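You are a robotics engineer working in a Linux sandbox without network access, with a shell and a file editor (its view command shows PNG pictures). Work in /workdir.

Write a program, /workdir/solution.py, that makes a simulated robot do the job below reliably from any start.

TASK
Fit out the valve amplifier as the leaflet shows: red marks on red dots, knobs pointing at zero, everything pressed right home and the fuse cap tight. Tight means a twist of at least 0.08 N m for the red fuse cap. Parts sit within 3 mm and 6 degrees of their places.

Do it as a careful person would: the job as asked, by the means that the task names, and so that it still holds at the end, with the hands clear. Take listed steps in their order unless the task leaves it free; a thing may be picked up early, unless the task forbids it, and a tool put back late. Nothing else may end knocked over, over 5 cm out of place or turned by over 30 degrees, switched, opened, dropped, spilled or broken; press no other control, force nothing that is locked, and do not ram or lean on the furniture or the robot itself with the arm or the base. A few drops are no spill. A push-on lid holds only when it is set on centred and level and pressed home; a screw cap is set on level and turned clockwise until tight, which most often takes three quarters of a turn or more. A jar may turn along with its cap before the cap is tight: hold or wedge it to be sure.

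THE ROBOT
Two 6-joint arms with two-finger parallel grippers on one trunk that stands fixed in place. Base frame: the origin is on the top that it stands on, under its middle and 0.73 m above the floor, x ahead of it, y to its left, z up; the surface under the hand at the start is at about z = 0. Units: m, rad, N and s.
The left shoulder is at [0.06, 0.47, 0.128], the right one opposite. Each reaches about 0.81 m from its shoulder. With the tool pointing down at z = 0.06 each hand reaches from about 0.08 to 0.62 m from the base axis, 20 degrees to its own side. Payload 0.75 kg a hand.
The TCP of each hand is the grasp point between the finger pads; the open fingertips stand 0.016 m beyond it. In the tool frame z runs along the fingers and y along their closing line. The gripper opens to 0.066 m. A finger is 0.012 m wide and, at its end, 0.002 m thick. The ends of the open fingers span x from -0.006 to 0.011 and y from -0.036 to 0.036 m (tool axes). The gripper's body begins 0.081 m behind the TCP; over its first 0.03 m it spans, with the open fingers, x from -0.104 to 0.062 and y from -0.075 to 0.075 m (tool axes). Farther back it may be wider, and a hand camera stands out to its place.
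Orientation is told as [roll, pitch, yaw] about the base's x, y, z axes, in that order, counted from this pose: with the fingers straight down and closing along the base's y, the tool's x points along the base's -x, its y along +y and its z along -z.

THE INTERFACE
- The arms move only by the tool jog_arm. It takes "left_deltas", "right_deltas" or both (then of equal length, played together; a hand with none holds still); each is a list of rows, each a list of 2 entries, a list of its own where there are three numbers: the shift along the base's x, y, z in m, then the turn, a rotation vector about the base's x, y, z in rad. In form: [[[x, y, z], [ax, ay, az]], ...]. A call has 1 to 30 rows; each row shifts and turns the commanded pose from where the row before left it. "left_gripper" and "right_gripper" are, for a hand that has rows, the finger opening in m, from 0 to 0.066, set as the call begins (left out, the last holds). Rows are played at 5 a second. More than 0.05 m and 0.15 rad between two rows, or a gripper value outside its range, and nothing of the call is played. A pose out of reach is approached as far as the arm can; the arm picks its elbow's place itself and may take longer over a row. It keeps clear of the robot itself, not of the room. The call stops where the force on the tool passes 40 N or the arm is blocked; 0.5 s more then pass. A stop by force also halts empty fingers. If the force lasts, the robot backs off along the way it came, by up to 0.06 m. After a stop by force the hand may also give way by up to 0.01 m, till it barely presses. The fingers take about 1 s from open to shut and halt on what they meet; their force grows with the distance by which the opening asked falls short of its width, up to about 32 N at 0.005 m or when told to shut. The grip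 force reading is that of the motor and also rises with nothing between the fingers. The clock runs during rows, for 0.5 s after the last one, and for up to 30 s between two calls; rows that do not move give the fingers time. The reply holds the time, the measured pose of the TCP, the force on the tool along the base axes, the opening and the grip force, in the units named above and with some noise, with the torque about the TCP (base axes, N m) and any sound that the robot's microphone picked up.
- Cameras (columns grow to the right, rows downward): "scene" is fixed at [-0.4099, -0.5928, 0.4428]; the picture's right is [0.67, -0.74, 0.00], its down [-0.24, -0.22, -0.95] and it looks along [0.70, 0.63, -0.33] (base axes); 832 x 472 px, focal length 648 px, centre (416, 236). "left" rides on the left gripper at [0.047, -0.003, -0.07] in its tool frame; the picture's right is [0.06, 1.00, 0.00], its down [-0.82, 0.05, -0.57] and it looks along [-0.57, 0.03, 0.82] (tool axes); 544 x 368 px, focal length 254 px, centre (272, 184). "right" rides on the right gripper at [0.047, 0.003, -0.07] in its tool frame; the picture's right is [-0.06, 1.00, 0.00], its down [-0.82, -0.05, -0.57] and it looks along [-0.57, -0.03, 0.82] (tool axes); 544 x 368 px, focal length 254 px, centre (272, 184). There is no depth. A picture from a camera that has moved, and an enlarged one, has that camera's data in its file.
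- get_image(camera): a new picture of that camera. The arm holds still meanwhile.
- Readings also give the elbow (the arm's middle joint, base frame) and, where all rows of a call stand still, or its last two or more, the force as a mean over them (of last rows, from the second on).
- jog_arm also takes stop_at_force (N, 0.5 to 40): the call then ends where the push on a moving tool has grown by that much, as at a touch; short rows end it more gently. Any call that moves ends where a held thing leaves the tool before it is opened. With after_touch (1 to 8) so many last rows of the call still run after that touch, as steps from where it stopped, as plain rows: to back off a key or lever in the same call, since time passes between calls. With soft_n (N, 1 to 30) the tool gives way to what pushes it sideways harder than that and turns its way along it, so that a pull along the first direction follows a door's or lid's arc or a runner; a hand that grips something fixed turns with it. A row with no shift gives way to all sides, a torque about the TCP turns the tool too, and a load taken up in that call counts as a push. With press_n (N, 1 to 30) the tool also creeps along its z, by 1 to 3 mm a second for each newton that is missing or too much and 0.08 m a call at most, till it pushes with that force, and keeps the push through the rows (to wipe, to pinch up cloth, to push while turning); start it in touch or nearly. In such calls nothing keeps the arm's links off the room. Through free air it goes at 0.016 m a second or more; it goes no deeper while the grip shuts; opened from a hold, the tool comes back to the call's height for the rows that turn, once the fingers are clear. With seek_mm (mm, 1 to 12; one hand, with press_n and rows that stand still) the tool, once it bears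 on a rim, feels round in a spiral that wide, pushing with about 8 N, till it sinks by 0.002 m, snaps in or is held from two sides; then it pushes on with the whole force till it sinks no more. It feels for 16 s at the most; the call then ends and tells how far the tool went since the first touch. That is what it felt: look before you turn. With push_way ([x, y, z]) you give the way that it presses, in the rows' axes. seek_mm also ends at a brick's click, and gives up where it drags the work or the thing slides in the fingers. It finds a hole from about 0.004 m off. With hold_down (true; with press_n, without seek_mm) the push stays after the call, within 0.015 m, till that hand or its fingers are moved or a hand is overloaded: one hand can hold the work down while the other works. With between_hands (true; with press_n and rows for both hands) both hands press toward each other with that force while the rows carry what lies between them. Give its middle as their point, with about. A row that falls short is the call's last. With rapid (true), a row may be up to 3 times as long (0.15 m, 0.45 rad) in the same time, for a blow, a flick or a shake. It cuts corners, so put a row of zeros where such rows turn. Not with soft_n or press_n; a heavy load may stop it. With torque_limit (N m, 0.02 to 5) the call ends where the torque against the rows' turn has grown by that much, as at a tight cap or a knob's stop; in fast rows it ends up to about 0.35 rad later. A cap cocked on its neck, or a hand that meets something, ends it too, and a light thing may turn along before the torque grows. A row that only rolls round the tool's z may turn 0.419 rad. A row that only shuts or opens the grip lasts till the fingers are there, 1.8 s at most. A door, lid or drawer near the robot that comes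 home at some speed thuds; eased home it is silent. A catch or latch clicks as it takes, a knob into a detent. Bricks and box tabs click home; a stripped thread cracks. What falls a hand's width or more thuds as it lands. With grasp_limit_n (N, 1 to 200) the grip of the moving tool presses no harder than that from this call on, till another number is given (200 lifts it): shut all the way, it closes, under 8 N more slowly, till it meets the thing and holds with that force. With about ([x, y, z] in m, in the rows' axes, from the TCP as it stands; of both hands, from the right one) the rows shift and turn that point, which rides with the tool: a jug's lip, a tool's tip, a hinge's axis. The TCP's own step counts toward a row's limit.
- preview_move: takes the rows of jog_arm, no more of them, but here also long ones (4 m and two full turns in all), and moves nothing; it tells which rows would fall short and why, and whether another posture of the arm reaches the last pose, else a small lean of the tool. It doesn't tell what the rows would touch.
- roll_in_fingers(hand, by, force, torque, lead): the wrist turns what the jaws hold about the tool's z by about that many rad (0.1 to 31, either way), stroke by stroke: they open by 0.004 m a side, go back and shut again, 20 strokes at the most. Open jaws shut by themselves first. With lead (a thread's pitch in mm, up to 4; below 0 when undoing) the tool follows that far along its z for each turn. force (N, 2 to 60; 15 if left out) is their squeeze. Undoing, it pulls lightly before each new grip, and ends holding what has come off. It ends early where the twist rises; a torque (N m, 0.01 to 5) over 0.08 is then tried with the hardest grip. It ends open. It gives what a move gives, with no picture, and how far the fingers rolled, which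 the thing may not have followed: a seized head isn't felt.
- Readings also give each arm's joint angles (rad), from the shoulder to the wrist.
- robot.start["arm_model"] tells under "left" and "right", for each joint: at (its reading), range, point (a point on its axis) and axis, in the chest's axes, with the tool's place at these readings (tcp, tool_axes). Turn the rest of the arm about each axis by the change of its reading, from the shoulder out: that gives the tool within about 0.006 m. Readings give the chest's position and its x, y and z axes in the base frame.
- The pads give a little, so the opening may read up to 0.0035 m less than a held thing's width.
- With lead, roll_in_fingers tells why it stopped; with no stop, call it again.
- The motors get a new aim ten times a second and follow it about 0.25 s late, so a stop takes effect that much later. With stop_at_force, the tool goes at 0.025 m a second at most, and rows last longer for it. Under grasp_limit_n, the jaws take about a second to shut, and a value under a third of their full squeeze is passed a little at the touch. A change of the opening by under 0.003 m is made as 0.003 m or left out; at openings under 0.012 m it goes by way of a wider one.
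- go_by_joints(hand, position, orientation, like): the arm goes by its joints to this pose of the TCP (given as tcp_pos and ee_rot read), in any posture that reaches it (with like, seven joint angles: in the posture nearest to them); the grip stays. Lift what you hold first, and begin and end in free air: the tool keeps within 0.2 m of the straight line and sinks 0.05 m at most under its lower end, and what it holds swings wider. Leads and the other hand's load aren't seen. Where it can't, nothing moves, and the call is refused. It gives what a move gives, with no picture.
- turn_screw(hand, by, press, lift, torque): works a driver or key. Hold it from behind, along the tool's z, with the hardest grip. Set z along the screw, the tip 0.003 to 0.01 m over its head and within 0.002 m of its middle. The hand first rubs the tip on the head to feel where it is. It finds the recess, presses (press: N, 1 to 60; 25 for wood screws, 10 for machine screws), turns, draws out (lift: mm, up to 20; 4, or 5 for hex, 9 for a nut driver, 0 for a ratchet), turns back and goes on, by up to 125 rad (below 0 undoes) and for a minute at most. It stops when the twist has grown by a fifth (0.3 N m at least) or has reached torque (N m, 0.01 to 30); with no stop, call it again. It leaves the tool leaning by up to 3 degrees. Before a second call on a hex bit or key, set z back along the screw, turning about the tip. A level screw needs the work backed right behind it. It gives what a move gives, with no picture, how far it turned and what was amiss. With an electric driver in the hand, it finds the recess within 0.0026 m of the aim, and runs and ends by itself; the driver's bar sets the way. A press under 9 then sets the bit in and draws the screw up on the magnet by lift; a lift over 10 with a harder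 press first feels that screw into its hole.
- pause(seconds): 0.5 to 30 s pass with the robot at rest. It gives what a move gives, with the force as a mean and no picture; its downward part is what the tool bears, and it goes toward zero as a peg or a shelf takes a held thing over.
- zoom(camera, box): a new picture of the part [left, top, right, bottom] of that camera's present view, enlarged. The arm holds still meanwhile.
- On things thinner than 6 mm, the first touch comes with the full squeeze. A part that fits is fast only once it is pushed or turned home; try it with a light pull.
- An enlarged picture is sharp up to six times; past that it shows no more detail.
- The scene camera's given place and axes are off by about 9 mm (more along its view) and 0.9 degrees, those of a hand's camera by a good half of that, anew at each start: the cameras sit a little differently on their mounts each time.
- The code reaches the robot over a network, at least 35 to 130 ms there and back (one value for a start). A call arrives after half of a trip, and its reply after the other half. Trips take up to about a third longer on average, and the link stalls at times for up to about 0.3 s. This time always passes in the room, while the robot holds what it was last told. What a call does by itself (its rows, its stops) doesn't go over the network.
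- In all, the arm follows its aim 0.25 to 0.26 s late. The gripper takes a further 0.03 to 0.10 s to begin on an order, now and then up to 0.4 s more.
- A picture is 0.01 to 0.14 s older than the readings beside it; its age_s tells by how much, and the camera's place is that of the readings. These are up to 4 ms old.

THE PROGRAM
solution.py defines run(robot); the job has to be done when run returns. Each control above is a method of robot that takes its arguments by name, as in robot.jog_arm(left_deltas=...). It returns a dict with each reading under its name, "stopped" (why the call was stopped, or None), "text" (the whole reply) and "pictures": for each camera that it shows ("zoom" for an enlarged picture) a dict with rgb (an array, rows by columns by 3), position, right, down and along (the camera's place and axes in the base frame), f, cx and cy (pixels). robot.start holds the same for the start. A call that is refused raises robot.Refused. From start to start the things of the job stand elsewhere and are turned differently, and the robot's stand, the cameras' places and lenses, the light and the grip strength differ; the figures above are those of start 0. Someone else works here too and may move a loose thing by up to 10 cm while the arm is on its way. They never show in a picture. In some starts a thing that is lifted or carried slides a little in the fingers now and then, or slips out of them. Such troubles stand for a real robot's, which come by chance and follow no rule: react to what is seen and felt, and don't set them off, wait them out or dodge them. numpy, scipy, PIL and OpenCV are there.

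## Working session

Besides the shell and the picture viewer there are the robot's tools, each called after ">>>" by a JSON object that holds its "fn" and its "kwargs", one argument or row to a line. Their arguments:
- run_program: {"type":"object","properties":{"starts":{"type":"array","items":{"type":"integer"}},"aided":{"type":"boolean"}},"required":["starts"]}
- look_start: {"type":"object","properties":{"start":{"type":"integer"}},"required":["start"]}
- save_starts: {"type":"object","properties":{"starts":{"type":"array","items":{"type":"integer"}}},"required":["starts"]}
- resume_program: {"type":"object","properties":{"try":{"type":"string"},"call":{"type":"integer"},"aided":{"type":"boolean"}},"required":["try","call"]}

Start 0 reads:
t: 0.0
left_tcp_pos: [0.3031, 0.2891, 0.3282]
left_ee_rot: [0.012, 0.014, -0.002]
left_wrist_force: [-0.3, -0.3, 0.5]
left_moment: [0.02, 0.02, 0.01]
left_opening: 0.0659
left_finger_force: 0.0
left_joint angles: [0.641, -0.124, 0.0, 1.374, 0.0, 1.911, 0.637]
left_elbow: [0.0779, 0.4571, 0.4328]
right_tcp_pos: [0.2849, -0.044, 0.267]
right_ee_rot: [-0.021, 0.01, 0.007]
right_wrist_force: [1.1, 0.1, -0.3]
right_moment: [-0.01, -0.01, 0.0]
right_opening: 0.0659
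right_finger_force: 0.2
right_joint angles: [1.086, 0.56, 0.0, 0.613, 0.0, 1.991, 1.077]
right_elbow: [0.1582, -0.284, 0.3511]
chest position: [-0.0, -0.0001, 0.1281]
chest axes: [[1.0, 0.0, 0.0], [0.0, 1.0, 0.0], [0.0, 0.0, 1.0]]
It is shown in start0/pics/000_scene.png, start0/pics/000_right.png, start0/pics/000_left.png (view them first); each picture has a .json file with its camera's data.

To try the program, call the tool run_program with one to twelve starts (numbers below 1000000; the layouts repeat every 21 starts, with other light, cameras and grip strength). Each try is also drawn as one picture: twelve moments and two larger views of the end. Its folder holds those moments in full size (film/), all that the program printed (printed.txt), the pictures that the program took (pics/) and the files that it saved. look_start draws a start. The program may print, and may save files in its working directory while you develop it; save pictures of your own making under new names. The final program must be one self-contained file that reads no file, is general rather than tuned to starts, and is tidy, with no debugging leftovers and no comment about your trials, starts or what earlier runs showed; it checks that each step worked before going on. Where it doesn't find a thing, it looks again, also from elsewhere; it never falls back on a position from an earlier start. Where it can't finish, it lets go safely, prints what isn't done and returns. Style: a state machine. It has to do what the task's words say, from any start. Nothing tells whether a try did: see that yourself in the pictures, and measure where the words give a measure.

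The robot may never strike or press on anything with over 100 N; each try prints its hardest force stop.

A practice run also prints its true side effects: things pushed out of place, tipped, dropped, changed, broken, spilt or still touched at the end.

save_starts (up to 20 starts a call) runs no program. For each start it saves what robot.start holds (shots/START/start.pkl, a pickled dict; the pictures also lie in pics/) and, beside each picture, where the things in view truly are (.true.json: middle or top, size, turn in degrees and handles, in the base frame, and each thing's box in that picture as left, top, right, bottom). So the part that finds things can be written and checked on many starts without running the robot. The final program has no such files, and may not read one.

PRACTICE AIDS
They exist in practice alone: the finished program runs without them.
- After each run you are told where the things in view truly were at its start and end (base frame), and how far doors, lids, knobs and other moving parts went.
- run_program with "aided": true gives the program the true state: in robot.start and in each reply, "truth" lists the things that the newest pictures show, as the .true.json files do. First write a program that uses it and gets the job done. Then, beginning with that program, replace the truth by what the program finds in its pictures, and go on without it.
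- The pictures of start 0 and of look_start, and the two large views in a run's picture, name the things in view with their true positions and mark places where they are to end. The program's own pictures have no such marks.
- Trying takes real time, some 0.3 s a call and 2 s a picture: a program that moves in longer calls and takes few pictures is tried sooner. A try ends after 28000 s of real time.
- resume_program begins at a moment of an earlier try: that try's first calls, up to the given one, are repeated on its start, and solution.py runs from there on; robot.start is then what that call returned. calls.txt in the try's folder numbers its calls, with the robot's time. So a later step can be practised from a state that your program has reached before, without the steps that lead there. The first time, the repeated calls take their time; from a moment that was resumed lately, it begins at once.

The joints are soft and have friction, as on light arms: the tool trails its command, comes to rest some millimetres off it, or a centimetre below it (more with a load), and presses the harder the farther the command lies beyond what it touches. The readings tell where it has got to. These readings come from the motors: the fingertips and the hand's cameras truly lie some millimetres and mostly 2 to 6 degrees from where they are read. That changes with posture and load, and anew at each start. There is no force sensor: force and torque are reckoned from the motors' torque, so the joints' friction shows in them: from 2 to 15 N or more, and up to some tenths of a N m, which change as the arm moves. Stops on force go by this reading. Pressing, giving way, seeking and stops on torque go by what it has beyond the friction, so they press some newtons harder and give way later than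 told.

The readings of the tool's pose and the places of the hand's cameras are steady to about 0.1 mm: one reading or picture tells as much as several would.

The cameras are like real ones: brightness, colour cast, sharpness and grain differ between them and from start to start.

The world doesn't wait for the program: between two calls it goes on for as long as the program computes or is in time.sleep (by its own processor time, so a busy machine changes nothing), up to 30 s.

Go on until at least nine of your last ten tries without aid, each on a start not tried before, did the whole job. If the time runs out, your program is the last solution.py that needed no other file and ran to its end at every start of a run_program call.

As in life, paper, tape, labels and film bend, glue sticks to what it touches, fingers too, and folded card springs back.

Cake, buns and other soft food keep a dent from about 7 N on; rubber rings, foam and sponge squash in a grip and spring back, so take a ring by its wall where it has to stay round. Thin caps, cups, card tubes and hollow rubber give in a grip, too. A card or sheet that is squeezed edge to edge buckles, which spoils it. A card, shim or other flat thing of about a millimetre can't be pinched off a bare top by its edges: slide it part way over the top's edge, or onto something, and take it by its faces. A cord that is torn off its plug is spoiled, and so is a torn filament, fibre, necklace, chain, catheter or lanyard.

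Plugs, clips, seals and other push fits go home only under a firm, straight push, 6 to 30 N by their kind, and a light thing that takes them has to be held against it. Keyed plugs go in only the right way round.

```bash
cd /workdir; ls -laR . | head -100; nproc; free -g; python3 -c "import sys; print(sys.version)"; pip list 2>/dev/null
```

```text
.:
total 16
drwxr-xr-x  4 agent agent 4096 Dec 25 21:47 .
drwxr-xr-x 22 root  root  4096 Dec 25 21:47 ..
drwxr-xr-x  2 agent agent 4096 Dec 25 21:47 pics
drwxr-xr-x  3 agent agent 4096 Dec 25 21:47 start0

./pics:
total 8
drwxr-xr-x 2 agent agent 4096 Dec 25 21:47 .
drwxr-xr-x 4 agent agent 4096 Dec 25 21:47 ..

./start0:
total 12
drwxr-xr-x 3 agent agent 4096 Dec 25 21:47 .
drwxr-xr-x 4 agent agent 4096 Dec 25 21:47 ..
drwxr-xr-x 2 agent agent 4096 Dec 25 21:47 pics

./start0/pics:
total 1132
drwxr-xr-x 2 agent agent   4096 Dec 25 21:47 .
drwxr-xr-x 3 agent agent   4096 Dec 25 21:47 ..
-rw-r--r-- 1 agent agent    197 Jan  1  1970 000_left.json
-rw-r--r-- 1 agent agent 247787 Jan  1  1970 000_left.png
-rw-r--r-- 1 agent agent    198 Jan  1  1970 000_right.json
-rw-r--r-- 1 agent agent 278716 Jan  1  1970 000_right.png
-rw-r--r-- 1 agent agent    199 Jan  1  1970 000_scene.json
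-rw-r--r-- 1 agent agent 603932 Jan  1  1970 000_scene.png
2
               total        used        free      shared  buff/cache   available
Mem:               3           0           3           0           0           3
Swap:              0           0           0
3.13.15 (main, Aug  5 2026, 12:25:43) [GCC 15.3.0]
```

View /workdir/start0/pics/000_scene.png

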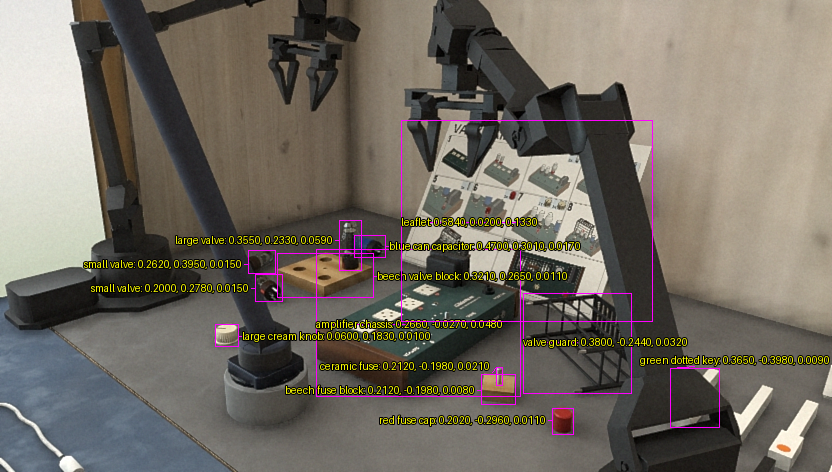

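View /workdir/start0/pics/000_right.png

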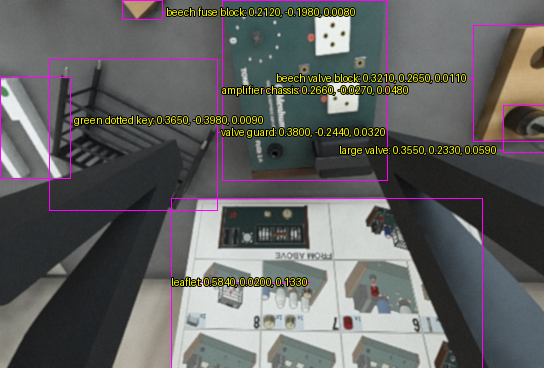

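View /workdir/start0/pics/000_left.png

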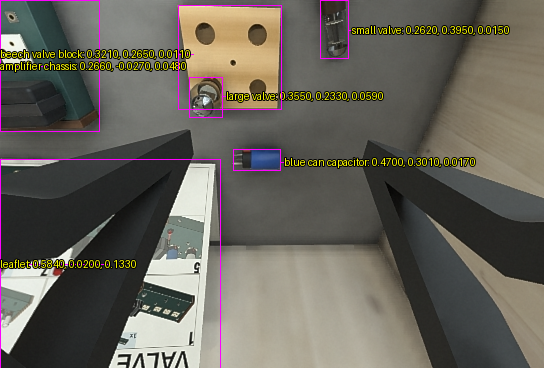

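>>> {"fn": "save_starts", "kwargs": {
  "starts": [0,1,2,3,4,5,6,7,8,9,10,11,12,13,14,15,16,17,18,19]
}}

```text
shots/0: start.pkl, pics/000_scene.true.json, pics/000_right.true.json, pics/000_left.true.json
shots/1: start.pkl, pics/000_scene.true.json, pics/000_right.true.json, pics/000_left.true.json
shots/2: start.pkl, pics/000_scene.true.json, pics/000_right.true.json, pics/000_left.true.json
shots/3: start.pkl, pics/000_scene.true.json, pics/000_right.true.json, pics/000_left.true.json
shots/4: start.pkl, pics/000_scene.true.json, pics/000_right.true.json, pics/000_left.true.json
shots/5: start.pkl, pics/000_scene.true.json, pics/000_right.true.json, pics/000_left.true.json
shots/6: start.pkl, pics/000_scene.true.json, pics/000_right.true.json, pics/000_left.true.json
shots/7: start.pkl, pics/000_scene.true.json, pics/000_right.true.json, pics/000_left.true.json
shots/8: start.pkl, pics/000_scene.true.json, pics/000_right.true.json, pics/000_left.true.json
shots/9: start.pkl, pics/000_scene.true.json, pics/000_right.true.json, pics/000_left.true.json
shots/10: start.pkl, pics/000_scene.true.json, pics/000_right.true.json, pics/000_left.true.json
shots/11: start.pkl, pics/000_scene.true.json, pics/000_right.true.json, pics/000_left.true.json
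shots/12: start.pkl, pics/000_scene.true.json, pics/000_right.true.json, pics/000_left.true.json
shots/13: start.pkl, pics/000_scene.true.json, pics/000_right.true.json, pics/000_left.true.json
shots/14: start.pkl, pics/000_scene.true.json, pics/000_right.true.json, pics/000_left.true.json
shots/15: start.pkl, pics/000_scene.true.json, pics/000_right.true.json, pics/000_left.true.json
shots/16: start.pkl, pics/000_scene.true.json, pics/000_right.true.json, pics/000_left.true.json
shots/17: start.pkl, pics/000_scene.true.json, pics/000_right.true.json, pics/000_left.true.json
shots/18: start.pkl, pics/000_scene.true.json, pics/000_right.true.json, pics/000_left.true.json
shots/19: start.pkl, pics/000_scene.true.json, pics/000_right.true.json, pics/000_left.true.json
```

```bash
cd /workdir; cat start0/pics/*.json; python3 -c "
import numpy, scipy, PIL, cv2
print(numpy.__version__, scipy.__version__, PIL.__version__, cv2.__version__)"; python3 -c "import matplotlib; print(matplotlib.__version__)"; python3 -c "import torch"; which gcc g++ cc; df -h /workdir
```

```text
{"position": [0.2573, 0.2857, 0.3994], "right": [-0.0555, 0.9984, 0.0143], "down": [0.8259, 0.0379, 0.5626], "along": [0.5611, 0.043, -0.8267], "f": 254.0, "cx": 272.0, "cy": 184.0, "age_s": 0.024}{"position": [0.2377, -0.0407, 0.338], "right": [0.0547, 0.9983, -0.0195], "down": [0.8236, -0.0341, 0.5662], "along": [0.5646, -0.0471, -0.824], "f": 254.0, "cx": 272.0, "cy": 184.0, "age_s": 0.02}{"position": [-0.4099, -0.5928, 0.4428], "right": [0.6683, -0.7439, 0.0], "down": [-0.2431, -0.2184, -0.9451], "along": [0.703, 0.6316, -0.3268], "f": 648.4, "cx": 416.0, "cy": 236.0, "age_s": 0.048}2.3.5 1.16.1 12.3.0 4.12.0
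Filesystem      Size  Used Avail Use% Mounted on
/dev/vda        252G  1.4G   80G   2% /Traceback (most recent call last):
  File "<string>", line 1, in <module>
    import matplotlib; print(matplotlib.__version__)
    ^^^^^^^^^^^^^^^^^
ModuleNotFoundError: No module named 'matplotlib'
Traceback (most recent call last):
  File "<string>", line 1, in <module>
    import torch
ModuleNotFoundError: No module named 'torch'
which: no gcc in (/usr/local/sbin:/usr/local/bin:/usr/sbin:/usr/bin:/sbin:/bin)
which: no g++ in (/usr/local/sbin:/usr/local/bin:/usr/sbin:/usr/bin:/sbin:/bin)
which: no cc in (/usr/local/sbin:/usr/local/bin:/usr/sbin:/usr/bin:/sbin:/bin)
```

```bash
cd /workdir; ls -R shots/0; cat shots/0/pics/000_scene.true.json; echo; cat shots/0/pics/000_right.true.json; python3 -c "
import pickle
d=pickle.load(open('shots/0/start.pkl','rb'))
for k,v in d.items():
    if k=='pictures':
        for c,p in v.items(): print(c,{a:(b.shape if hasattr(b,'shape') and a=='rgb' else b) for a,b in p.items()})
    else: print(k,repr(v))
"
```

```text
shots/0:
pics
start.pkl

shots/0/pics:
000_left.json
000_left.png
000_left.true.json
000_right.json
000_right.png
000_right.true.json
000_scene.json
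000_scene.png
000_scene.true.json
{"time_s": 0.0, "things": [{"name": "amplifier chassis", "centre": [0.266, -0.027, 0.048], "size": [0.304, 0.154, 0.095], "yaw": 5.0, "tilt": 0, "foot_top_z": [0.0, 0.095], "box": [316, 249, 520, 396]}, {"name": "ceramic fuse", "centre": [0.212, -0.198, 0.021], "size": [0.006, 0.006, 0.032], "yaw": -58.0, "tilt": 0, "foot_top_z": [0.005, 0.037], "box": [496, 367, 502, 385]}, {"name": "small valve", "centre": [0.262, 0.395, 0.015], "size": [0.031, 0.031, 0.089], "yaw": -65.0, "tilt": 91, "foot_top_z": [-0.004, 0.034], "box": [248, 250, 275, 273]}, {"name": "small valve", "centre": [0.2, 0.278, 0.015], "size": [0.031, 0.031, 0.089], "yaw": -8.0, "tilt": 91, "foot_top_z": [-0.004, 0.034], "box": [255, 274, 282, 301]}, {"name": "large valve", "centre": [0.355, 0.233, 0.059], "size": [0.039, 0.039, 0.107], "yaw": -102.0, "tilt": 0, "foot_top_z": [0.005, 0.112], "box": [339, 220, 361, 270]}, {"name": "blue can capacitor", "centre": [0.47, 0.301, 0.017], "size": [0.034, 0.034, 0.078], "yaw": -174.0, "tilt": 90, "foot_top_z": [0.0, 0.034], "box": [354, 235, 385, 257]}, {"name": "red fuse cap", "centre": [0.202, -0.296, 0.011], "size": [0.022, 0.022, 0.022], "yaw": 122.0, "tilt": 0, "foot_top_z": [0.0, 0.022], "box": [552, 408, 573, 434]}, {"name": "large cream knob", "centre": [0.06, 0.183, 0.01], "size": [0.035, 0.035, 0.019], "yaw": -142.0, "tilt": 0, "foot_top_z": [0.0, 0.019], "box": [215, 324, 238, 346]}, {"name": "valve guard", "centre": [0.38, -0.244, 0.032], "size": [0.162, 0.064, 0.143], "yaw": 57.0, "tilt": 90, "foot_top_z": [0.0, 0.064], "box": [523, 293, 631, 393]}, {"name": "beech fuse block", "centre": [0.212, -0.198, 0.008], "size": [0.04, 0.04, 0.016], "yaw": -58.0, "tilt": 0, "foot_top_z": [0.0, 0.016], "box": [481, 374, 515, 404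]}, {"name": "beech valve block", "centre": [0.321, 0.265, 0.011], "size": [0.124, 0.124, 0.021], "yaw": -87.0, "tilt": 0, "foot_top_z": [0.0, 0.021], "box": [277, 253, 373, 297]}, {"name": "leaflet", "centre": [0.584, 0.02, 0.133], "size": [0.42, 0.193, 0.265], "yaw": -90.0, "tilt": 0, "foot_top_z": [0.0, 0.265], "box": [401, 120, 652, 321]}, {"name": "green dotted key", "centre": [0.365, -0.398, 0.009], "size": [0.022, 0.14, 0.018], "yaw": -89.0, "tilt": 0, "foot_top_z": [0.0, 0.018], "box": [670, 368, 719, 427]}]}
{"time_s": 0.0, "things": [{"name": "amplifier chassis", "centre": [0.266, -0.027, 0.048], "size": [0.304, 0.154, 0.095], "yaw": 5.0, "tilt": 0, "foot_top_z": [0.0, 0.095], "box": [222, 0, 387, 180]}, {"name": "ceramic fuse", "centre": [0.212, -0.198, 0.021], "size": [0.006, 0.006, 0.032], "yaw": -58.0, "tilt": 0, "foot_top_z": [0.005, 0.037]}, {"name": "small valve", "centre": [0.262, 0.395, 0.015], "size": [0.031, 0.031, 0.089], "yaw": -65.0, "tilt": 91, "foot_top_z": [-0.004, 0.034]}, {"name": "small valve", "centre": [0.2, 0.278, 0.015], "size": [0.031, 0.031, 0.089], "yaw": -8.0, "tilt": 91, "foot_top_z": [-0.004, 0.034]}, {"name": "large valve", "centre": [0.355, 0.233, 0.059], "size": [0.039, 0.039, 0.107], "yaw": -102.0, "tilt": 0, "foot_top_z": [0.005, 0.112], "box": [503, 105, 544, 152]}, {"name": "blue can capacitor", "centre": [0.47, 0.301, 0.017], "size": [0.034, 0.034, 0.078], "yaw": -174.0, "tilt": 90, "foot_top_z": [0.0, 0.034]}, {"name": "red fuse cap", "centre": [0.202, -0.296, 0.011], "size": [0.022, 0.022, 0.022], "yaw": 122.0, "tilt": 0, "foot_top_z": [0.0, 0.022]}, {"name": "large cream knob", "centre": [0.06, 0.183, 0.01], "size": [0.035, 0.035, 0.019], "yaw": -142.0, "tilt": 0, "foot_top_z": [0.0, 0.019]}, {"name": "valve guard", "centre":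 [0.38, -0.244, 0.032], "size": [0.162, 0.064, 0.143], "yaw": 57.0, "tilt": 90, "foot_top_z": [0.0, 0.064], "box": [49, 59, 217, 210]}, {"name": "beech fuse block", "centre": [0.212, -0.198, 0.008], "size": [0.04, 0.04, 0.016], "yaw": -58.0, "tilt": 0, "foot_top_z": [0.0, 0.016], "box": [122, 0, 162, 19]}, {"name": "beech valve block", "centre": [0.321, 0.265, 0.011], "size": [0.124, 0.124, 0.021], "yaw": -87.0, "tilt": 0, "foot_top_z": [0.0, 0.021], "box": [473, 25, 544, 141]}, {"name": "leaflet", "centre": [0.584, 0.02, 0.133], "size": [0.42, 0.193, 0.265], "yaw": -90.0, "tilt": 0, "foot_top_z": [0.0, 0.265], "box": [171, 198, 482, 368]}, {"name": "green dotted key", "centre": [0.365, -0.398, 0.009], "size": [0.022, 0.14, 0.018], "yaw": -89.0, "tilt": 0, "foot_top_z": [0.0, 0.018], "box": [0, 77, 70, 178]}]}stopped None
text 't: 0.0\nleft_tcp_pos: [0.3031, 0.2891, 0.3282]\nleft_ee_rot: [0.012, 0.014, -0.002]\nleft_wrist_force: [-0.3, -0.3, 0.5]\nleft_moment: [0.02, 0.02, 0.01]\nleft_opening: 0.0659\nleft_finger_force: 0.0\nleft_joint angles: [0.641, -0.124, 0.0, 1.374, 0.0, 1.911, 0.637]\nleft_elbow: [0.0779, 0.4571, 0.4328]\nright_tcp_pos: [0.2849, -0.044, 0.267]\nright_ee_rot: [-0.021, 0.01, 0.007]\nright_wrist_force: [1.1, 0.1, -0.3]\nright_moment: [-0.01, -0.01, 0.0]\nright_opening: 0.0659\nright_finger_force: 0.2\nright_joint angles: [1.086, 0.56, 0.0, 0.613, 0.0, 1.991, 1.077]\nright_elbow: [0.1582, -0.284, 0.3511]\nchest position: [-0.0, -0.0001, 0.1281]\nchest axes: [[1.0, 0.0, 0.0], [0.0, 1.0, 0.0], [0.0, 0.0, 1.0]]'
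t 0.0
left_tcp_pos [0.3031, 0.2891, 0.3282]
left_ee_rot [0.012, 0.014, -0.002]
left_wrist_force [-0.3, -0.3, 0.5]
left_moment [0.02, 0.02, 0.01]
left_opening 0.0659
left_finger_force 0.0
left_joint angles [0.641, -0.124, 0.0, 1.374, 0.0, 1.911, 0.637]
left_elbow [0.0779, 0.4571, 0.4328]
right_tcp_pos [0.2849, -0.044, 0.267]
right_ee_rot [-0.021, 0.01, 0.007]
right_wrist_force [1.1, 0.1, -0.3]
right_moment [-0.01, -0.01, 0.0]
right_opening 0.0659
right_finger_force 0.2
right_joint angles [1.086, 0.56, 0.0, 0.613, 0.0, 1.991, 1.077]
right_elbow [0.1582, -0.284, 0.3511]
chest position [-0.0, -0.0001, 0.1281]
chest axes [[1.0, 0.0, 0.0], [0.0, 1.0, 0.0], [0.0, 0.0, 1.0]]
scene {'position': array([-0.4099, -0.5928,  0.4428]), 'right': array([ 0.6683, -0.7439,  0.    ]), 'down': array([-0.2431, -0.2184, -0.9451]), 'along': array([ 0.703 ,  0.6316, -0.3268]), 'f': 648.4, 'cx': 416.0, 'cy': 236.0, 'age_s': 0.048, 'rgb': (472, 832, 3)}
right {'position': array([ 0.2377, -0.0407,  0.338 ]), 'right': array([ 0.0547,  0.9983, -0.0195]), 'down': array([ 0.8236, -0.0341,  0.5662]), 'along': array([ 0.5646, -0.0471, -0.824 ]), 'f': 254.0, 'cx': 272.0, 'cy': 184.0, 'age_s': 0.02, 'rgb': (368, 544, 3)}
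left {'position': array([0.2573, 0.2857, 0.3994]), 'right': array([-0.0555,  0.9984,  0.0143]), 'down': array([0.8259, 0.0379, 0.5626]), 'along': array([ 0.5611,  0.043 , -0.8267]), 'f': 254.0, 'cx': 272.0, 'cy': 184.0, 'age_s': 0.024, 'rgb': (368, 544, 3)}
arm_model {'left': {'at': [0.64019, -0.12357, 0.0, 1.3727, -0.00017, 1.91166, 0.63722], 'range': [[-3.05433, 3.05433], [-1.81514, 1.22173], [0.0, 0.0], [0.03491, 3.10669], [-3.05433, 3.05433], [-1.8326, 2.19911], [-3.05433, 3.05433]], 'point': [[0.06, 0.47, -0.048], [0.06, 0.47, 0.0], [0.06, 0.47, 0.0], [0.0778, 0.4568, 0.3051], [0.2299, 0.3434, 0.3683], [0.306, 0.2867, 0.3999], [0.3044, 0.288, 0.2952]], 'axis': [[0.0, 0.0, -1.0], [0.5974, 0.802, 0.0], [0.0, 0.0, 0.0], [0.5974, 0.802, 0.0], [-0.7609, 0.5668, -0.316], [0.5973, 0.802, 0.0002], [0.0154, -0.0117, 0.9998]], 'slides': [False, False, False, False, False, False, False], 'tcp': [0.303, 0.2891, 0.2002], 'tool_axes': [[-0.9999, 0.002, 0.0146], [0.0022, 0.9999, 0.0117], [-0.0146, 0.0117, -0.9998]]}, 'right': {'at': [1.0849, 0.56008, 0.0, 0.61296, 0.0007, 1.99212, 1.07722], 'range': [[-3.05433, 3.05433], [-1.81514, 1.22173], [0.0, 0.0], [0.03491, 3.10669], [-3.05433, 3.05433], [-1.8326, 2.19911], [-3.05433, 3.05433]], 'point': [[0.06, -0.47, -0.048], [0.06, -0.47, 0.0], [0.06, -0.47, 0.0], [0.158, -0.2845, 0.2226], [0.2441, -0.1214, 0.3001], [0.2871, -0.0399, 0.3388], [0.2859, -0.042, 0.2341]], 'axis': [[0.0, 0.0, 1.0], [-0.8843, 0.467, 0.0], [0.0, 0.0, 0.0], [-0.8843, 0.467, 0.0], [0.4305, 0.8152, 0.3874], [-0.8844, 0.4667, 0.0007], [-0.0116, -0.0205, -0.9997]], 'slides': [False, False, False, False, False, False, False], 'tcp': [0.2849, -0.044, 0.1391], 'tool_axes': [[-0.9999, -0.0071, 0.0109], [-0.0073, 0.9998, -0.0204], [-0.0108, -0.0205, -0.9997]]}}
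```

>>> {"fn": "save_starts", "kwargs": {
  "starts": [20,21,22,23,24,25,26,27,28,29,30,31,32,33,34,35,36,37,38,39]
}}

```text
shots/20: start.pkl, pics/000_scene.true.json, pics/000_right.true.json, pics/000_left.true.json
shots/21: start.pkl, pics/000_scene.true.json, pics/000_right.true.json, pics/000_left.true.json
shots/22: start.pkl, pics/000_scene.true.json, pics/000_right.true.json, pics/000_left.true.json
shots/23: start.pkl, pics/000_scene.true.json, pics/000_right.true.json, pics/000_left.true.json
shots/24: start.pkl, pics/000_scene.true.json, pics/000_right.true.json, pics/000_left.true.json
shots/25: start.pkl, pics/000_scene.true.json, pics/000_right.true.json, pics/000_left.true.json
shots/26: start.pkl, pics/000_scene.true.json, pics/000_right.true.json, pics/000_left.true.json
shots/27: start.pkl, pics/000_scene.true.json, pics/000_right.true.json, pics/000_left.true.json
shots/28: start.pkl, pics/000_scene.true.json, pics/000_right.true.json, pics/000_left.true.json
shots/29: start.pkl, pics/000_scene.true.json, pics/000_right.true.json, pics/000_left.true.json
shots/30: start.pkl, pics/000_scene.true.json, pics/000_right.true.json, pics/000_left.true.json
shots/31: start.pkl, pics/000_scene.true.json, pics/000_right.true.json, pics/000_left.true.json
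shots/32: start.pkl, pics/000_scene.true.json, pics/000_right.true.json, pics/000_left.true.json
shots/33: start.pkl, pics/000_scene.true.json, pics/000_right.true.json, pics/000_left.true.json
shots/34: start.pkl, pics/000_scene.true.json, pics/000_right.true.json, pics/000_left.true.json
shots/35: start.pkl, pics/000_scene.true.json, pics/000_right.true.json, pics/000_left.true.json
shots/36: start.pkl, pics/000_scene.true.json, pics/000_right.true.json, pics/000_left.true.json
shots/37: start.pkl, pics/000_scene.true.json, pics/000_right.true.json, pics/000_left.true.json
shots/38: start.pkl, pics/000_scene.true.json, pics/000_right.true.json, pics/000_left.true.json
shots/39: start.pkl, pics/000_scene.true.json, pics/000_right.true.json, pics/000_left.true.json
```

```bash
cd /workdir; cat > /tmp/a.py <<'E'
import json,glob
for s in range(20):
    seen={}
    for c in ['scene','left','right']:
        d=json.load(open(f'shots/{s}/pics/000_{c}.true.json'))
        for t in d['things']:
            seen[(t['name'],tuple(t['centre']))]=t
    print('---',s)
    for t in seen.values():
        print('  ',t['name'],t['centre'],t['size'],t['yaw'],t['tilt'], {k:v for k,v in t.items() if k not in('name','centre','size','yaw','tilt','box','foot_top_z')} or '')
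E
python3 /tmp/a.py
```

```text
--- 0
   amplifier chassis [0.266, -0.027, 0.048] [0.304, 0.154, 0.095] 5.0 0 
   ceramic fuse [0.212, -0.198, 0.021] [0.006, 0.006, 0.032] -58.0 0 
   small valve [0.262, 0.395, 0.015] [0.031, 0.031, 0.089] -65.0 91 
   small valve [0.2, 0.278, 0.015] [0.031, 0.031, 0.089] -8.0 91 
   large valve [0.355, 0.233, 0.059] [0.039, 0.039, 0.107] -102.0 0 
   blue can capacitor [0.47, 0.301, 0.017] [0.034, 0.034, 0.078] -174.0 90 
   red fuse cap [0.202, -0.296, 0.011] [0.022, 0.022, 0.022] 122.0 0 
   large cream knob [0.06, 0.183, 0.01] [0.035, 0.035, 0.019] -142.0 0 
   valve guard [0.38, -0.244, 0.032] [0.162, 0.064, 0.143] 57.0 90 
   beech fuse block [0.212, -0.198, 0.008] [0.04, 0.04, 0.016] -58.0 0 
   beech valve block [0.321, 0.265, 0.011] [0.124, 0.124, 0.021] -87.0 0 
   leaflet [0.584, 0.02, 0.133] [0.42, 0.193, 0.265] -90.0 0 
   green dotted key [0.365, -0.398, 0.009] [0.022, 0.14, 0.018] -89.0 0 
--- 1
   amplifier chassis [0.405, 0.061, 0.048] [0.304, 0.154, 0.095] -91.0 0 
   ceramic fuse [0.235, -0.033, 0.021] [0.006, 0.006, 0.032] -81.0 0 
   small valve [0.374, 0.458, 0.015] [0.031, 0.031, 0.089] 133.0 93 
   small valve [0.177, 0.303, 0.015] [0.031, 0.031, 0.089] 7.0 91 
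   large valve [0.466, 0.329, 0.059] [0.039, 0.039, 0.107] -109.0 0 
   blue can capacitor [0.259, 0.253, 0.017] [0.034, 0.034, 0.078] -123.0 90 
   red fuse cap [0.283, -0.178, 0.011] [0.022, 0.022, 0.022] 102.0 0 
   large cream knob [0.103, 0.105, 0.01] [0.035, 0.035, 0.019] -159.0 0 
   small cream knob [0.163, 0.105, 0.01] [0.025, 0.025, 0.019] 103.0 0 
   valve guard [0.47, -0.245, 0.032] [0.162, 0.064, 0.143] 2.0 90 
   beech fuse block [0.235, -0.033, 0.008] [0.04, 0.04, 0.016] -81.0 0 
   beech valve block [0.435, 0.364, 0.011] [0.124, 0.124, 0.021] -94.0 0 
   leaflet [0.634, 0.07, 0.133] [0.42, 0.193, 0.265] -90.0 0 
   green dotted key [0.415, -0.348, 0.009] [0.022, 0.14, 0.018] -89.0 0 
--- 2
   amplifier chassis [0.345, 0.003, 0.048] [0.304, 0.154, 0.095] -91.0 0 
   small valve [0.396, 0.388, 0.015] [0.031, 0.031, 0.089] 37.0 93 
   small valve [0.1, 0.224, 0.015] [0.031, 0.031, 0.089] -143.0 91 
   large valve [0.401, 0.251, 0.018] [0.039, 0.039, 0.107] -30.0 86 
   blue can capacitor [0.126, 0.342, 0.017] [0.034, 0.034, 0.078] -9.0 90 
   red fuse cap [0.259, -0.341, 0.011] [0.022, 0.022, 0.022] 141.0 0 
   large cream knob [0.097, 0.093, 0.01] [0.035, 0.035, 0.019] 88.0 0 
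   small cream knob [0.161, 0.131, 0.01] [0.025, 0.025, 0.019] -153.0 0 
   valve guard [0.369, -0.283, 0.072] [0.162, 0.064, 0.143] -92.0 0 
   beech fuse block [0.18, -0.12, 0.008] [0.04, 0.04, 0.016] -95.0 0 
   beech valve block [0.305, 0.27, 0.011] [0.124, 0.124, 0.021] -90.0 0 
   leaflet [0.569, 0.119, 0.133] [0.42, 0.193, 0.265] -87.0 0 
   green dotted key [0.365, -0.398, 0.009] [0.022, 0.14, 0.018] -89.0 0 
   purple dotted key [0.365, -0.452, 0.009] [0.022, 0.14, 0.018] -90.0 0 
   black key [0.22, -0.445, 0.015] [0.011, 0.088, 0.029] -89.0 0 
--- 3
   amplifier chassis [0.361, 0.006, 0.048] [0.304, 0.154, 0.095] -85.0 0 
   small valve [0.163, 0.281, 0.015] [0.031, 0.031, 0.089] -21.0 91 
   small valve [0.219, 0.139, 0.015] [0.031, 0.031, 0.089] 9.0 91 
   large valve [0.338, 0.237, 0.059] [0.039, 0.039, 0.107] -105.0 0 
   blue can capacitor [0.433, 0.294, 0.017] [0.034, 0.034, 0.078] 26.0 90 
   red fuse cap [0.199, -0.287, 0.011] [0.022, 0.022, 0.022] 103.0 0 
   large cream knob [0.037, 0.081, 0.01] [0.035, 0.035, 0.019] 114.0 0 
   small cream knob [0.2, 0.023, 0.01] [0.025, 0.025, 0.019] 140.0 0 
   valve guard [0.34, -0.283, 0.032] [0.162, 0.064, 0.143] -70.0 90 
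   beech valve block [0.305, 0.27, 0.011] [0.124, 0.124, 0.021] -90.0 0 
   beech fuse block [0.179, -0.133, 0.008] [0.04, 0.04, 0.016] -87.0 0 
   leaflet [0.582, 0.029, 0.133] [0.42, 0.193, 0.265] -91.0 0 
   green dotted key [0.365, -0.398, 0.009] [0.022, 0.14, 0.018] -89.0 0 
--- 4
   amplifier chassis [0.341, 0.004, 0.048] [0.304, 0.154, 0.095] -91.0 0 
   ceramic fuse [0.16, -0.057, 0.021] [0.006, 0.006, 0.032] -98.0 0 
   small valve [0.167, 0.332, 0.015] [0.031, 0.031, 0.089] -45.0 91 
   small valve [0.272, 0.237, 0.05] [0.031, 0.031, 0.089] -120.0 0 
   large valve [0.407, 0.259, 0.018] [0.039, 0.039, 0.107] 132.0 86 
   blue can capacitor [0.034, 0.187, 0.017] [0.034, 0.034, 0.078] 95.0 90 
   red fuse cap [0.236, -0.302, 0.011] [0.022, 0.022, 0.022] 33.0 0 
   large cream knob [0.11, 0.046, 0.01] [0.035, 0.035, 0.019] 156.0 0 
   small cream knob [0.213, 0.149, 0.01] [0.025, 0.025, 0.019] -179.0 0 
   valve guard [0.383, -0.273, 0.032] [0.162, 0.064, 0.143] -135.0 90 
   beech valve block [0.305, 0.27, 0.011] [0.124, 0.124, 0.021] -90.0 0 
   leaflet [0.584, 0.02, 0.133] [0.42, 0.193, 0.265] -90.0 0 
   beech fuse block [0.16, -0.057, 0.008] [0.04, 0.04, 0.016] -98.0 0 
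   green dotted key [0.365, -0.398, 0.009] [0.022, 0.14, 0.018] -89.0 0 
--- 5
   amplifier chassis [0.387, 0.084, 0.048] [0.304, 0.154, 0.095] -85.0 0 
   small valve [0.379, 0.384, 0.05] [0.031, 0.031, 0.089] -68.0 0 
   small valve [0.381, 0.318, 0.05] [0.031, 0.031, 0.089] -118.0 0 
   large valve [0.447, 0.32, 0.059] [0.039, 0.039, 0.107] -103.0 0 
   blue can capacitor [0.188, 0.268, 0.017] [0.034, 0.034, 0.078] 68.0 90 
   red fuse cap [0.361, -0.117, 0.011] [0.022, 0.022, 0.022] -141.0 0 
   large cream knob [0.093, 0.044, 0.01] [0.035, 0.035, 0.019] -88.0 0 
   small cream knob [0.194, 0.127, 0.01] [0.025, 0.025, 0.019] -23.0 0 
   valve guard [0.498, -0.187, 0.032] [0.162, 0.064, 0.143] -179.0 90 
   orange dotted key [0.415, -0.456, 0.009] [0.022, 0.14, 0.018] -91.0 0 
   blue dotted key [0.415, -0.51, 0.009] [0.022, 0.14, 0.018] -89.0 0 
   purple dotted key [0.415, -0.402, 0.009] [0.022, 0.14, 0.018] -90.0 0 
   black key [0.27, -0.45, 0.015] [0.011, 0.088, 0.029] -92.0 0 
   black key [0.27, -0.505, 0.015] [0.011, 0.088, 0.029] -86.0 0 
   green dotted key [0.415, -0.348, 0.009] [0.022, 0.14, 0.018] -89.0 0 
   black key [0.27, -0.395, 0.015] [0.011, 0.088, 0.029] -89.0 0 
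--- 6
   amplifier chassis [0.422, 0.025, 0.048] [0.304, 0.154, 0.095] -87.0 0 
   small valve [0.322, 0.303, 0.05] [0.031, 0.031, 0.089] -70.0 0 
   small valve [0.255, 0.263, 0.015] [0.031, 0.031, 0.089] 8.0 93 
   large valve [0.388, 0.237, 0.059] [0.039, 0.039, 0.107] -105.0 0 
   blue can capacitor [0.47, 0.246, 0.017] [0.034, 0.034, 0.078] 19.0 90 
   large cream knob [0.213, 0.178, 0.01] [0.035, 0.035, 0.019] -98.0 0 
   small cream knob [0.21, 0.006, 0.01] [0.025, 0.025, 0.019] 37.0 0 
   valve guard [0.455, -0.263, 0.032] [0.162, 0.064, 0.143] 112.0 90 
   beech valve block [0.355, 0.27, 0.011] [0.124, 0.124, 0.021] -90.0 0 
   beech fuse block [0.269, -0.108, 0.008] [0.04, 0.04, 0.016] -61.0 0 
   leaflet [0.634, 0.02, 0.133] [0.42, 0.193, 0.265] -90.0 0 
   green dotted key [0.415, -0.398, 0.009] [0.022, 0.14, 0.018] -89.0 0 
--- 7
   amplifier chassis [0.327, -0.001, 0.048] [0.304, 0.154, 0.095] -89.0 0 
   ceramic fuse [0.133, -0.151, 0.021] [0.006, 0.006, 0.032] -60.0 0 
   small valve [0.324, 0.374, 0.015] [0.031, 0.031, 0.089] 3.0 93 
   small valve [0.27, 0.218, 0.05] [0.031, 0.031, 0.089] -119.0 0 
   large valve [0.43, 0.278, 0.018] [0.039, 0.039, 0.107] 165.0 86 
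   blue can capacitor [0.085, 0.281, 0.017] [0.034, 0.034, 0.078] -107.0 90 
   large cream knob [0.146, 0.211, 0.01] [0.035, 0.035, 0.019] 60.0 0 
   small cream knob [0.129, 0.053, 0.01] [0.025, 0.025, 0.019] -44.0 0 
   valve guard [0.368, -0.276, 0.032] [0.162, 0.064, 0.143] -92.0 90 
   beech valve block [0.303, 0.251, 0.011] [0.124, 0.124, 0.021] -89.0 0 
   beech fuse block [0.133, -0.151, 0.008] [0.04, 0.04, 0.016] -60.0 0 
   leaflet [0.575, 0.02, 0.133] [0.42, 0.193, 0.265] -90.0 0 
   green dotted key [0.365, -0.398, 0.009] [0.022, 0.14, 0.018] -89.0 0 
--- 8
   amplifier chassis [0.38, 0.016, 0.048] [0.304, 0.154, 0.095] -87.0 0 
   ceramic fuse [0.244, -0.161, 0.021] [0.006, 0.006, 0.032] -85.0 0 
   small valve [0.389, 0.411, 0.015] [0.031, 0.031, 0.089] -177.0 93 
   small valve [0.206, 0.275, 0.015] [0.031, 0.031, 0.089] 147.0 93 
   large valve [0.39, 0.274, 0.018] [0.039, 0.039, 0.107] 168.0 86 
   blue can capacitor [0.053, 0.193, 0.017] [0.034, 0.034, 0.078] 38.0 90 
   red fuse cap [0.227, -0.236, 0.011] [0.022, 0.022, 0.022] -108.0 0 
   small cream knob [0.133, 0.029, 0.01] [0.025, 0.025, 0.019] -39.0 0 
   valve guard [0.445, -0.304, 0.032] [0.162, 0.064, 0.143] -7.0 90 
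   beech fuse block [0.244, -0.161, 0.008] [0.04, 0.04, 0.016] -85.0 0 
   beech valve block [0.305, 0.27, 0.011] [0.124, 0.124, 0.021] -90.0 0 
   leaflet [0.584, 0.02, 0.133] [0.42, 0.193, 0.265] -90.0 0 
   green dotted key [0.365, -0.398, 0.009] [0.022, 0.14, 0.018] -89.0 0 
--- 9
   amplifier chassis [0.37, 0.034, 0.048] [0.304, 0.154, 0.095] -87.0 0 
   ceramic fuse [0.236, -0.165, 0.021] [0.006, 0.006, 0.032] -62.0 0 
   small valve [0.269, 0.352, 0.015] [0.031, 0.031, 0.089] -79.0 91 
   small valve [0.272, 0.237, 0.05] [0.031, 0.031, 0.089] -120.0 0 
   large valve [0.338, 0.237, 0.059] [0.039, 0.039, 0.107] -105.0 0 
   blue can capacitor [0.426, 0.285, 0.017] [0.034, 0.034, 0.078] 170.0 90 
   red fuse cap [0.237, -0.225, 0.011] [0.022, 0.022, 0.022] 70.0 0 
   large cream knob [0.142, 0.205, 0.01] [0.035, 0.035, 0.019] -71.0 0 
   small cream knob [0.215, -0.041, 0.01] [0.025, 0.025, 0.019] 37.0 0 
   valve guard [0.386, -0.279, 0.032] [0.162, 0.064, 0.143] 91.0 90 
   beech fuse block [0.236, -0.165, 0.008] [0.04, 0.04, 0.016] -62.0 0 
   beech valve block [0.305, 0.27, 0.011] [0.124, 0.124, 0.021] -90.0 0 
   leaflet [0.578, 0.041, 0.133] [0.42, 0.193, 0.265] -87.0 0 
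   green dotted key [0.365, -0.398, 0.009] [0.022, 0.14, 0.018] -89.0 0 
   purple dotted key [0.365, -0.452, 0.009] [0.022, 0.14, 0.018] -90.0 0 
--- 10
   amplifier chassis [0.393, 0.065, 0.048] [0.304, 0.154, 0.095] -83.0 0 
   ceramic fuse [0.259, -0.009, 0.021] [0.006, 0.006, 0.032] -83.0 0 
   small valve [0.379, 0.338, 0.05] [0.031, 0.031, 0.089] -71.0 0 
   small valve [0.378, 0.272, 0.05] [0.031, 0.031, 0.089] -121.0 0 
   large valve [0.444, 0.27, 0.059] [0.039, 0.039, 0.107] -106.0 0 
   blue can capacitor [0.537, 0.355, 0.017] [0.034, 0.034, 0.078] 67.0 90 
   red fuse cap [0.312, -0.231, 0.011] [0.022, 0.022, 0.022] 36.0 0 
   large cream knob [0.085, 0.102, 0.01] [0.035, 0.035, 0.019] -82.0 0 
   small cream knob [0.194, 0.144, 0.01] [0.025, 0.025, 0.019] -42.0 0 
   valve guard [0.554, -0.223, 0.032] [0.162, 0.064, 0.143] -2.0 90 
   beech fuse block [0.259, -0.009, 0.008] [0.04, 0.04, 0.016] -83.0 0 
   beech valve block [0.412, 0.304, 0.011] [0.124, 0.124, 0.021] -91.0 0 
   leaflet [0.611, 0.089, 0.133] [0.42, 0.193, 0.265] -87.0 0 
   green dotted key [0.415, -0.348, 0.009] [0.022, 0.14, 0.018] -89.0 0 
   black key [0.27, -0.395, 0.015] [0.011, 0.088, 0.029] -89.0 0 
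--- 11
   amplifier chassis [0.287, -0.048, 0.048] [0.304, 0.154, 0.095] 180.0 0 
   ceramic fuse [0.226, -0.184, 0.021] [0.006, 0.006, 0.032] -53.0 0 
   small valve [0.112, 0.283, 0.015] [0.031, 0.031, 0.089] 132.0 93 
   small valve [0.256, 0.197, 0.05] [0.031, 0.031, 0.089] -122.0 0 
   large valve [0.416, 0.218, 0.018] [0.039, 0.039, 0.107] 109.0 86 
   blue can capacitor [0.379, 0.34, 0.017] [0.034, 0.034, 0.078] 48.0 90 
   red fuse cap [0.238, -0.282, 0.011] [0.022, 0.022, 0.022] -165.0 0 
   large cream knob [0.101, 0.109, 0.01] [0.035, 0.035, 0.019] -103.0 0 
   valve guard [0.376, -0.271, 0.032] [0.162, 0.064, 0.143] 135.0 90 
   beech valve block [0.29, 0.229, 0.011] [0.124, 0.124, 0.021] -92.0 0 
   beech fuse block [0.226, -0.184, 0.008] [0.04, 0.04, 0.016] -53.0 0 
   leaflet [0.584, 0.02, 0.133] [0.42, 0.193, 0.265] -90.0 0 
   green dotted key [0.365, -0.398, 0.009] [0.022, 0.14, 0.018] -89.0 0 
   purple dotted key [0.365, -0.452, 0.009] [0.022, 0.14, 0.018] -90.0 0 
   black key [0.22, -0.445, 0.015] [0.011, 0.088, 0.029] -89.0 0 
--- 12
   amplifier chassis [0.364, 0.012, 0.048] [0.304, 0.154, 0.095] -85.0 0 
   small valve [0.309, 0.285, 0.05] [0.031, 0.031, 0.089] -71.0 0 
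   small valve [0.308, 0.219, 0.05] [0.031, 0.031, 0.089] -121.0 0 
   large valve [0.482, 0.257, 0.018] [0.039, 0.039, 0.107] -4.0 86 
   blue can capacitor [0.137, 0.049, 0.017] [0.034, 0.034, 0.078] 131.0 90 
   red fuse cap [0.246, -0.241, 0.011] [0.022, 0.022, 0.022] -126.0 0 
   large cream knob [0.21, 0.195, 0.01] [0.035, 0.035, 0.019] -156.0 0 
   small cream knob [0.18, -0.044, 0.01] [0.025, 0.025, 0.019] -100.0 0 
   valve guard [0.497, -0.279, 0.032] [0.162, 0.064, 0.143] 142.0 90 
   beech fuse block [0.203, -0.179, 0.008] [0.04, 0.04, 0.016] -58.0 0 
   beech valve block [0.342, 0.252, 0.011] [0.124, 0.124, 0.021] -91.0 0 
   leaflet [0.624, 0.046, 0.133] [0.42, 0.193, 0.265] -90.0 0 
   green dotted key [0.415, -0.398, 0.009] [0.022, 0.14, 0.018] -89.0 0 
   purple dotted key [0.415, -0.452, 0.009] [0.022, 0.14, 0.018] -90.0 0 
--- 13
   amplifier chassis [0.32, 0.02, 0.048] [0.304, 0.154, 0.095] -90.0 0 
   small valve [0.18, 0.363, 0.015] [0.031, 0.031, 0.089] -24.0 91 
   large valve [0.377, 0.288, 0.059] [0.039, 0.039, 0.107] -69.0 0 
   blue can capacitor [0.445, 0.116, 0.017] [0.034, 0.034, 0.078] -22.0 90 
   red fuse cap [0.252, -0.269, 0.011] [0.022, 0.022, 0.022] -9.0 0 
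   large cream knob [0.113, -0.01, 0.01] [0.035, 0.035, 0.019] 112.0 0 
   small cream knob [0.194, -0.024, 0.01] [0.025, 0.025, 0.019] -107.0 0 
   valve guard [0.396, -0.254, 0.032] [0.162, 0.064, 0.143] 114.0 90 
   beech fuse block [0.168, -0.1, 0.008] [0.04, 0.04, 0.016] -128.0 0 
   beech valve block [0.331, 0.296, 0.011] [0.124, 0.124, 0.021] -54.0 0 
   leaflet [0.584, 0.02, 0.133] [0.42, 0.193, 0.265] -90.0 0 
   green dotted key [0.365, -0.398, 0.009] [0.022, 0.14, 0.018] -89.0 0 
--- 14
   amplifier chassis [0.25, -0.015, 0.048] [0.304, 0.154, 0.095] 0.0 0 
   small valve [0.111, 0.287, 0.015] [0.031, 0.031, 0.089] -175.0 91 
   small valve [0.29, 0.246, 0.05] [0.031, 0.031, 0.089] -110.0 0 
   large valve [0.406, 0.228, 0.018] [0.039, 0.039, 0.107] 101.0 86 
   blue can capacitor [0.293, 0.134, 0.017] [0.034, 0.034, 0.078] 136.0 90 
   red fuse cap [0.174, -0.249, 0.011] [0.022, 0.022, 0.022] -36.0 0 
   large cream knob [0.068, 0.12, 0.01] [0.035, 0.035, 0.019] 98.0 0 
   small cream knob [0.162, 0.105, 0.01] [0.025, 0.025, 0.019] -70.0 0 
   valve guard [0.398, -0.275, 0.032] [0.162, 0.064, 0.143] 127.0 90 
   beech valve block [0.317, 0.284, 0.011] [0.124, 0.124, 0.021] -80.0 0 
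   beech fuse block [0.25, -0.229, 0.008] [0.04, 0.04, 0.016] -62.0 0 
   leaflet [0.563, 0.061, 0.133] [0.42, 0.193, 0.265] -90.0 0 
   green dotted key [0.365, -0.398, 0.009] [0.022, 0.14, 0.018] -89.0 0 
   purple dotted key [0.365, -0.452, 0.009] [0.022, 0.14, 0.018] -90.0 0 
   black key [0.22, -0.445, 0.015] [0.011, 0.088, 0.029] -89.0 0 
--- 15
   amplifier chassis [0.368, -0.073, 0.048] [0.304, 0.154, 0.095] 0.0 0 
   ceramic fuse [0.375, -0.223, 0.021] [0.006, 0.006, 0.032] -92.0 0 
   small valve [0.171, 0.263, 0.015] [0.031, 0.031, 0.089] -83.0 93 
   small valve [0.244, 0.254, 0.015] [0.031, 0.031, 0.089] -166.0 93 
   large valve [0.474, 0.257, 0.018] [0.039, 0.039, 0.107] -3.0 86 
   blue can capacitor [0.439, 0.378, 0.017] [0.034, 0.034, 0.078] -91.0 90 
   red fuse cap [0.174, -0.169, 0.011] [0.022, 0.022, 0.022] 66.0 0 
   large cream knob [0.29, 0.155, 0.01] [0.035, 0.035, 0.019] -84.0 0 
   small cream knob [0.143, 0.081, 0.01] [0.025, 0.025, 0.019] 147.0 0 
   valve guard [0.232, -0.325, 0.032] [0.162, 0.064, 0.143] -18.0 90 
   beech valve block [0.355, 0.27, 0.011] [0.124, 0.124, 0.021] -90.0 0 
   beech fuse block [0.375, -0.223, 0.008] [0.04, 0.04, 0.016] -92.0 0 
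   leaflet [0.634, 0.02, 0.133] [0.42, 0.193, 0.265] -90.0 0 
--- 16
   amplifier chassis [0.341, 0.022, 0.048] [0.304, 0.154, 0.095] -91.0 0 
   small valve [0.149, 0.25, 0.015] [0.031, 0.031, 0.089] 5.0 91 
   small valve [0.214, 0.202, 0.015] [0.031, 0.031, 0.089] -176.0 93 
   large valve [0.338, 0.237, 0.059] [0.039, 0.039, 0.107] -105.0 0 
   blue can capacitor [0.376, 0.391, 0.017] [0.034, 0.034, 0.078] -59.0 90 
   red fuse cap [0.31, -0.311, 0.011] [0.022, 0.022, 0.022] -2.0 0 
   large cream knob [0.086, 0.103, 0.01] [0.035, 0.035, 0.019] -68.0 0 
   small cream knob [0.185, 0.01, 0.01] [0.025, 0.025, 0.019] -120.0 0 
   valve guard [0.459, -0.259, 0.032] [0.162, 0.064, 0.143] 60.0 90 
   beech valve block [0.305, 0.27, 0.011] [0.124, 0.124, 0.021] -90.0 0 
   beech fuse block [0.203, -0.221, 0.008] [0.04, 0.04, 0.016] -106.0 0 
   leaflet [0.575, 0.089, 0.133] [0.42, 0.193, 0.265] -92.0 0 
   green dotted key [0.365, -0.398, 0.009] [0.022, 0.14, 0.018] -89.0 0 
   purple dotted key [0.365, -0.452, 0.009] [0.022, 0.14, 0.018] -90.0 0 
   black key [0.22, -0.445, 0.015] [0.011, 0.088, 0.029] -89.0 0 
--- 17
   amplifier chassis [0.362, 0.009, 0.048] [0.304, 0.154, 0.095] -90.0 0 
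   ceramic fuse [0.226, -0.199, 0.021] [0.006, 0.006, 0.032] -75.0 0 
   small valve [0.385, 0.405, 0.015] [0.031, 0.031, 0.089] 122.0 91 
   small valve [0.272, 0.237, 0.05] [0.031, 0.031, 0.089] -120.0 0 
   large valve [0.406, 0.265, 0.018] [0.039, 0.039, 0.107] 176.0 86 
   blue can capacitor [0.109, 0.317, 0.017] [0.034, 0.034, 0.078] 160.0 90 
   red fuse cap [0.244, -0.265, 0.011] [0.022, 0.022, 0.022] 40.0 0 
   small cream knob [0.113, 0.158, 0.01] [0.025, 0.025, 0.019] -108.0 0 
   valve guard [0.373, -0.283, 0.032] [0.162, 0.064, 0.143] -85.0 90 
   leaflet [0.567, 0.034, 0.133] [0.42, 0.193, 0.265] -91.0 0 
   beech fuse block [0.226, -0.199, 0.008] [0.04, 0.04, 0.016] -75.0 0 
   beech valve block [0.305, 0.27, 0.011] [0.124, 0.124, 0.021] -90.0 0 
   green dotted key [0.365, -0.398, 0.009] [0.022, 0.14, 0.018] -89.0 0 
   purple dotted key [0.365, -0.452, 0.009] [0.022, 0.14, 0.018] -90.0 0 
--- 18
   amplifier chassis [0.275, 0.038, 0.048] [0.304, 0.154, 0.095] 89.0 0 
   small valve [0.135, 0.244, 0.015] [0.031, 0.031, 0.089] 123.0 91 
   small valve [0.272, 0.237, 0.05] [0.031, 0.031, 0.089] -120.0 0 
   large valve [0.407, 0.245, 0.018] [0.039, 0.039, 0.107] -24.0 86 
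   blue can capacitor [0.406, 0.078, 0.017] [0.034, 0.034, 0.078] 14.0 90 
   red fuse cap [0.174, -0.286, 0.011] [0.022, 0.022, 0.022] 147.0 0 
   large cream knob [0.072, 0.074, 0.01] [0.035, 0.035, 0.019] 79.0 0 
   small cream knob [0.158, 0.129, 0.01] [0.025, 0.025, 0.019] -95.0 0 
   valve guard [0.368, -0.278, 0.032] [0.162, 0.064, 0.143] 71.0 90 
   beech valve block [0.305, 0.27, 0.011] [0.124, 0.124, 0.021] -90.0 0 
   leaflet [0.574, 0.072, 0.133] [0.42, 0.193, 0.265] -92.0 0 
   beech fuse block [0.143, -0.122, 0.008] [0.04, 0.04, 0.016] -55.0 0 
   green dotted key [0.365, -0.398, 0.009] [0.022, 0.14, 0.018] -89.0 0 
--- 19
   amplifier chassis [0.299, 0.033, 0.048] [0.304, 0.154, 0.095] -93.0 0 
   small valve [0.166, 0.326, 0.015] [0.031, 0.031, 0.089] -96.0 91 
   small valve [0.272, 0.237, 0.05] [0.031, 0.031, 0.089] -120.0 0 
   large valve [0.442, 0.244, 0.018] [0.039, 0.039, 0.107] 84.0 86 
   blue can capacitor [0.44, 0.045, 0.017] [0.034, 0.034, 0.078] -51.0 90 
   red fuse cap [0.159, -0.233, 0.011] [0.022, 0.022, 0.022] 171.0 0 
   large cream knob [0.1, 0.058, 0.01] [0.035, 0.035, 0.019] -7.0 0 
   small cream knob [0.166, -0.016, 0.01] [0.025, 0.025, 0.019] -123.0 0 
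   valve guard [0.386, -0.245, 0.032] [0.162, 0.064, 0.143] -98.0 90 
   beech valve block [0.305, 0.27, 0.011] [0.124, 0.124, 0.021] -90.0 0 
   leaflet [0.584, 0.02, 0.133] [0.42, 0.193, 0.265] -90.0 0 
   beech fuse block [0.236, -0.184, 0.008] [0.04, 0.04, 0.016] -81.0 0 
   green dotted key [0.365, -0.398, 0.009] [0.022, 0.14, 0.018] -89.0 0 
```

```bash
cd /workdir; mkdir -p v; cat > /tmp/m.py <<'E'
import cv2,numpy as np,sys
ims=[cv2.imread(f'shots/{s}/pics/000_scene.png') for s in range(21)]
for k in range(0,21,6):
    sub=ims[k:k+6]
    while len(sub)<6: sub.append(np.zeros_like(ims[0]))
    rows=[np.hstack(sub[i:i+2]) for i in (0,2,4)]
    cv2.imwrite(f'v/scenes{k}.png',np.vstack(rows))
E
python3 /tmp/m.py
```

```text
(no output)
```

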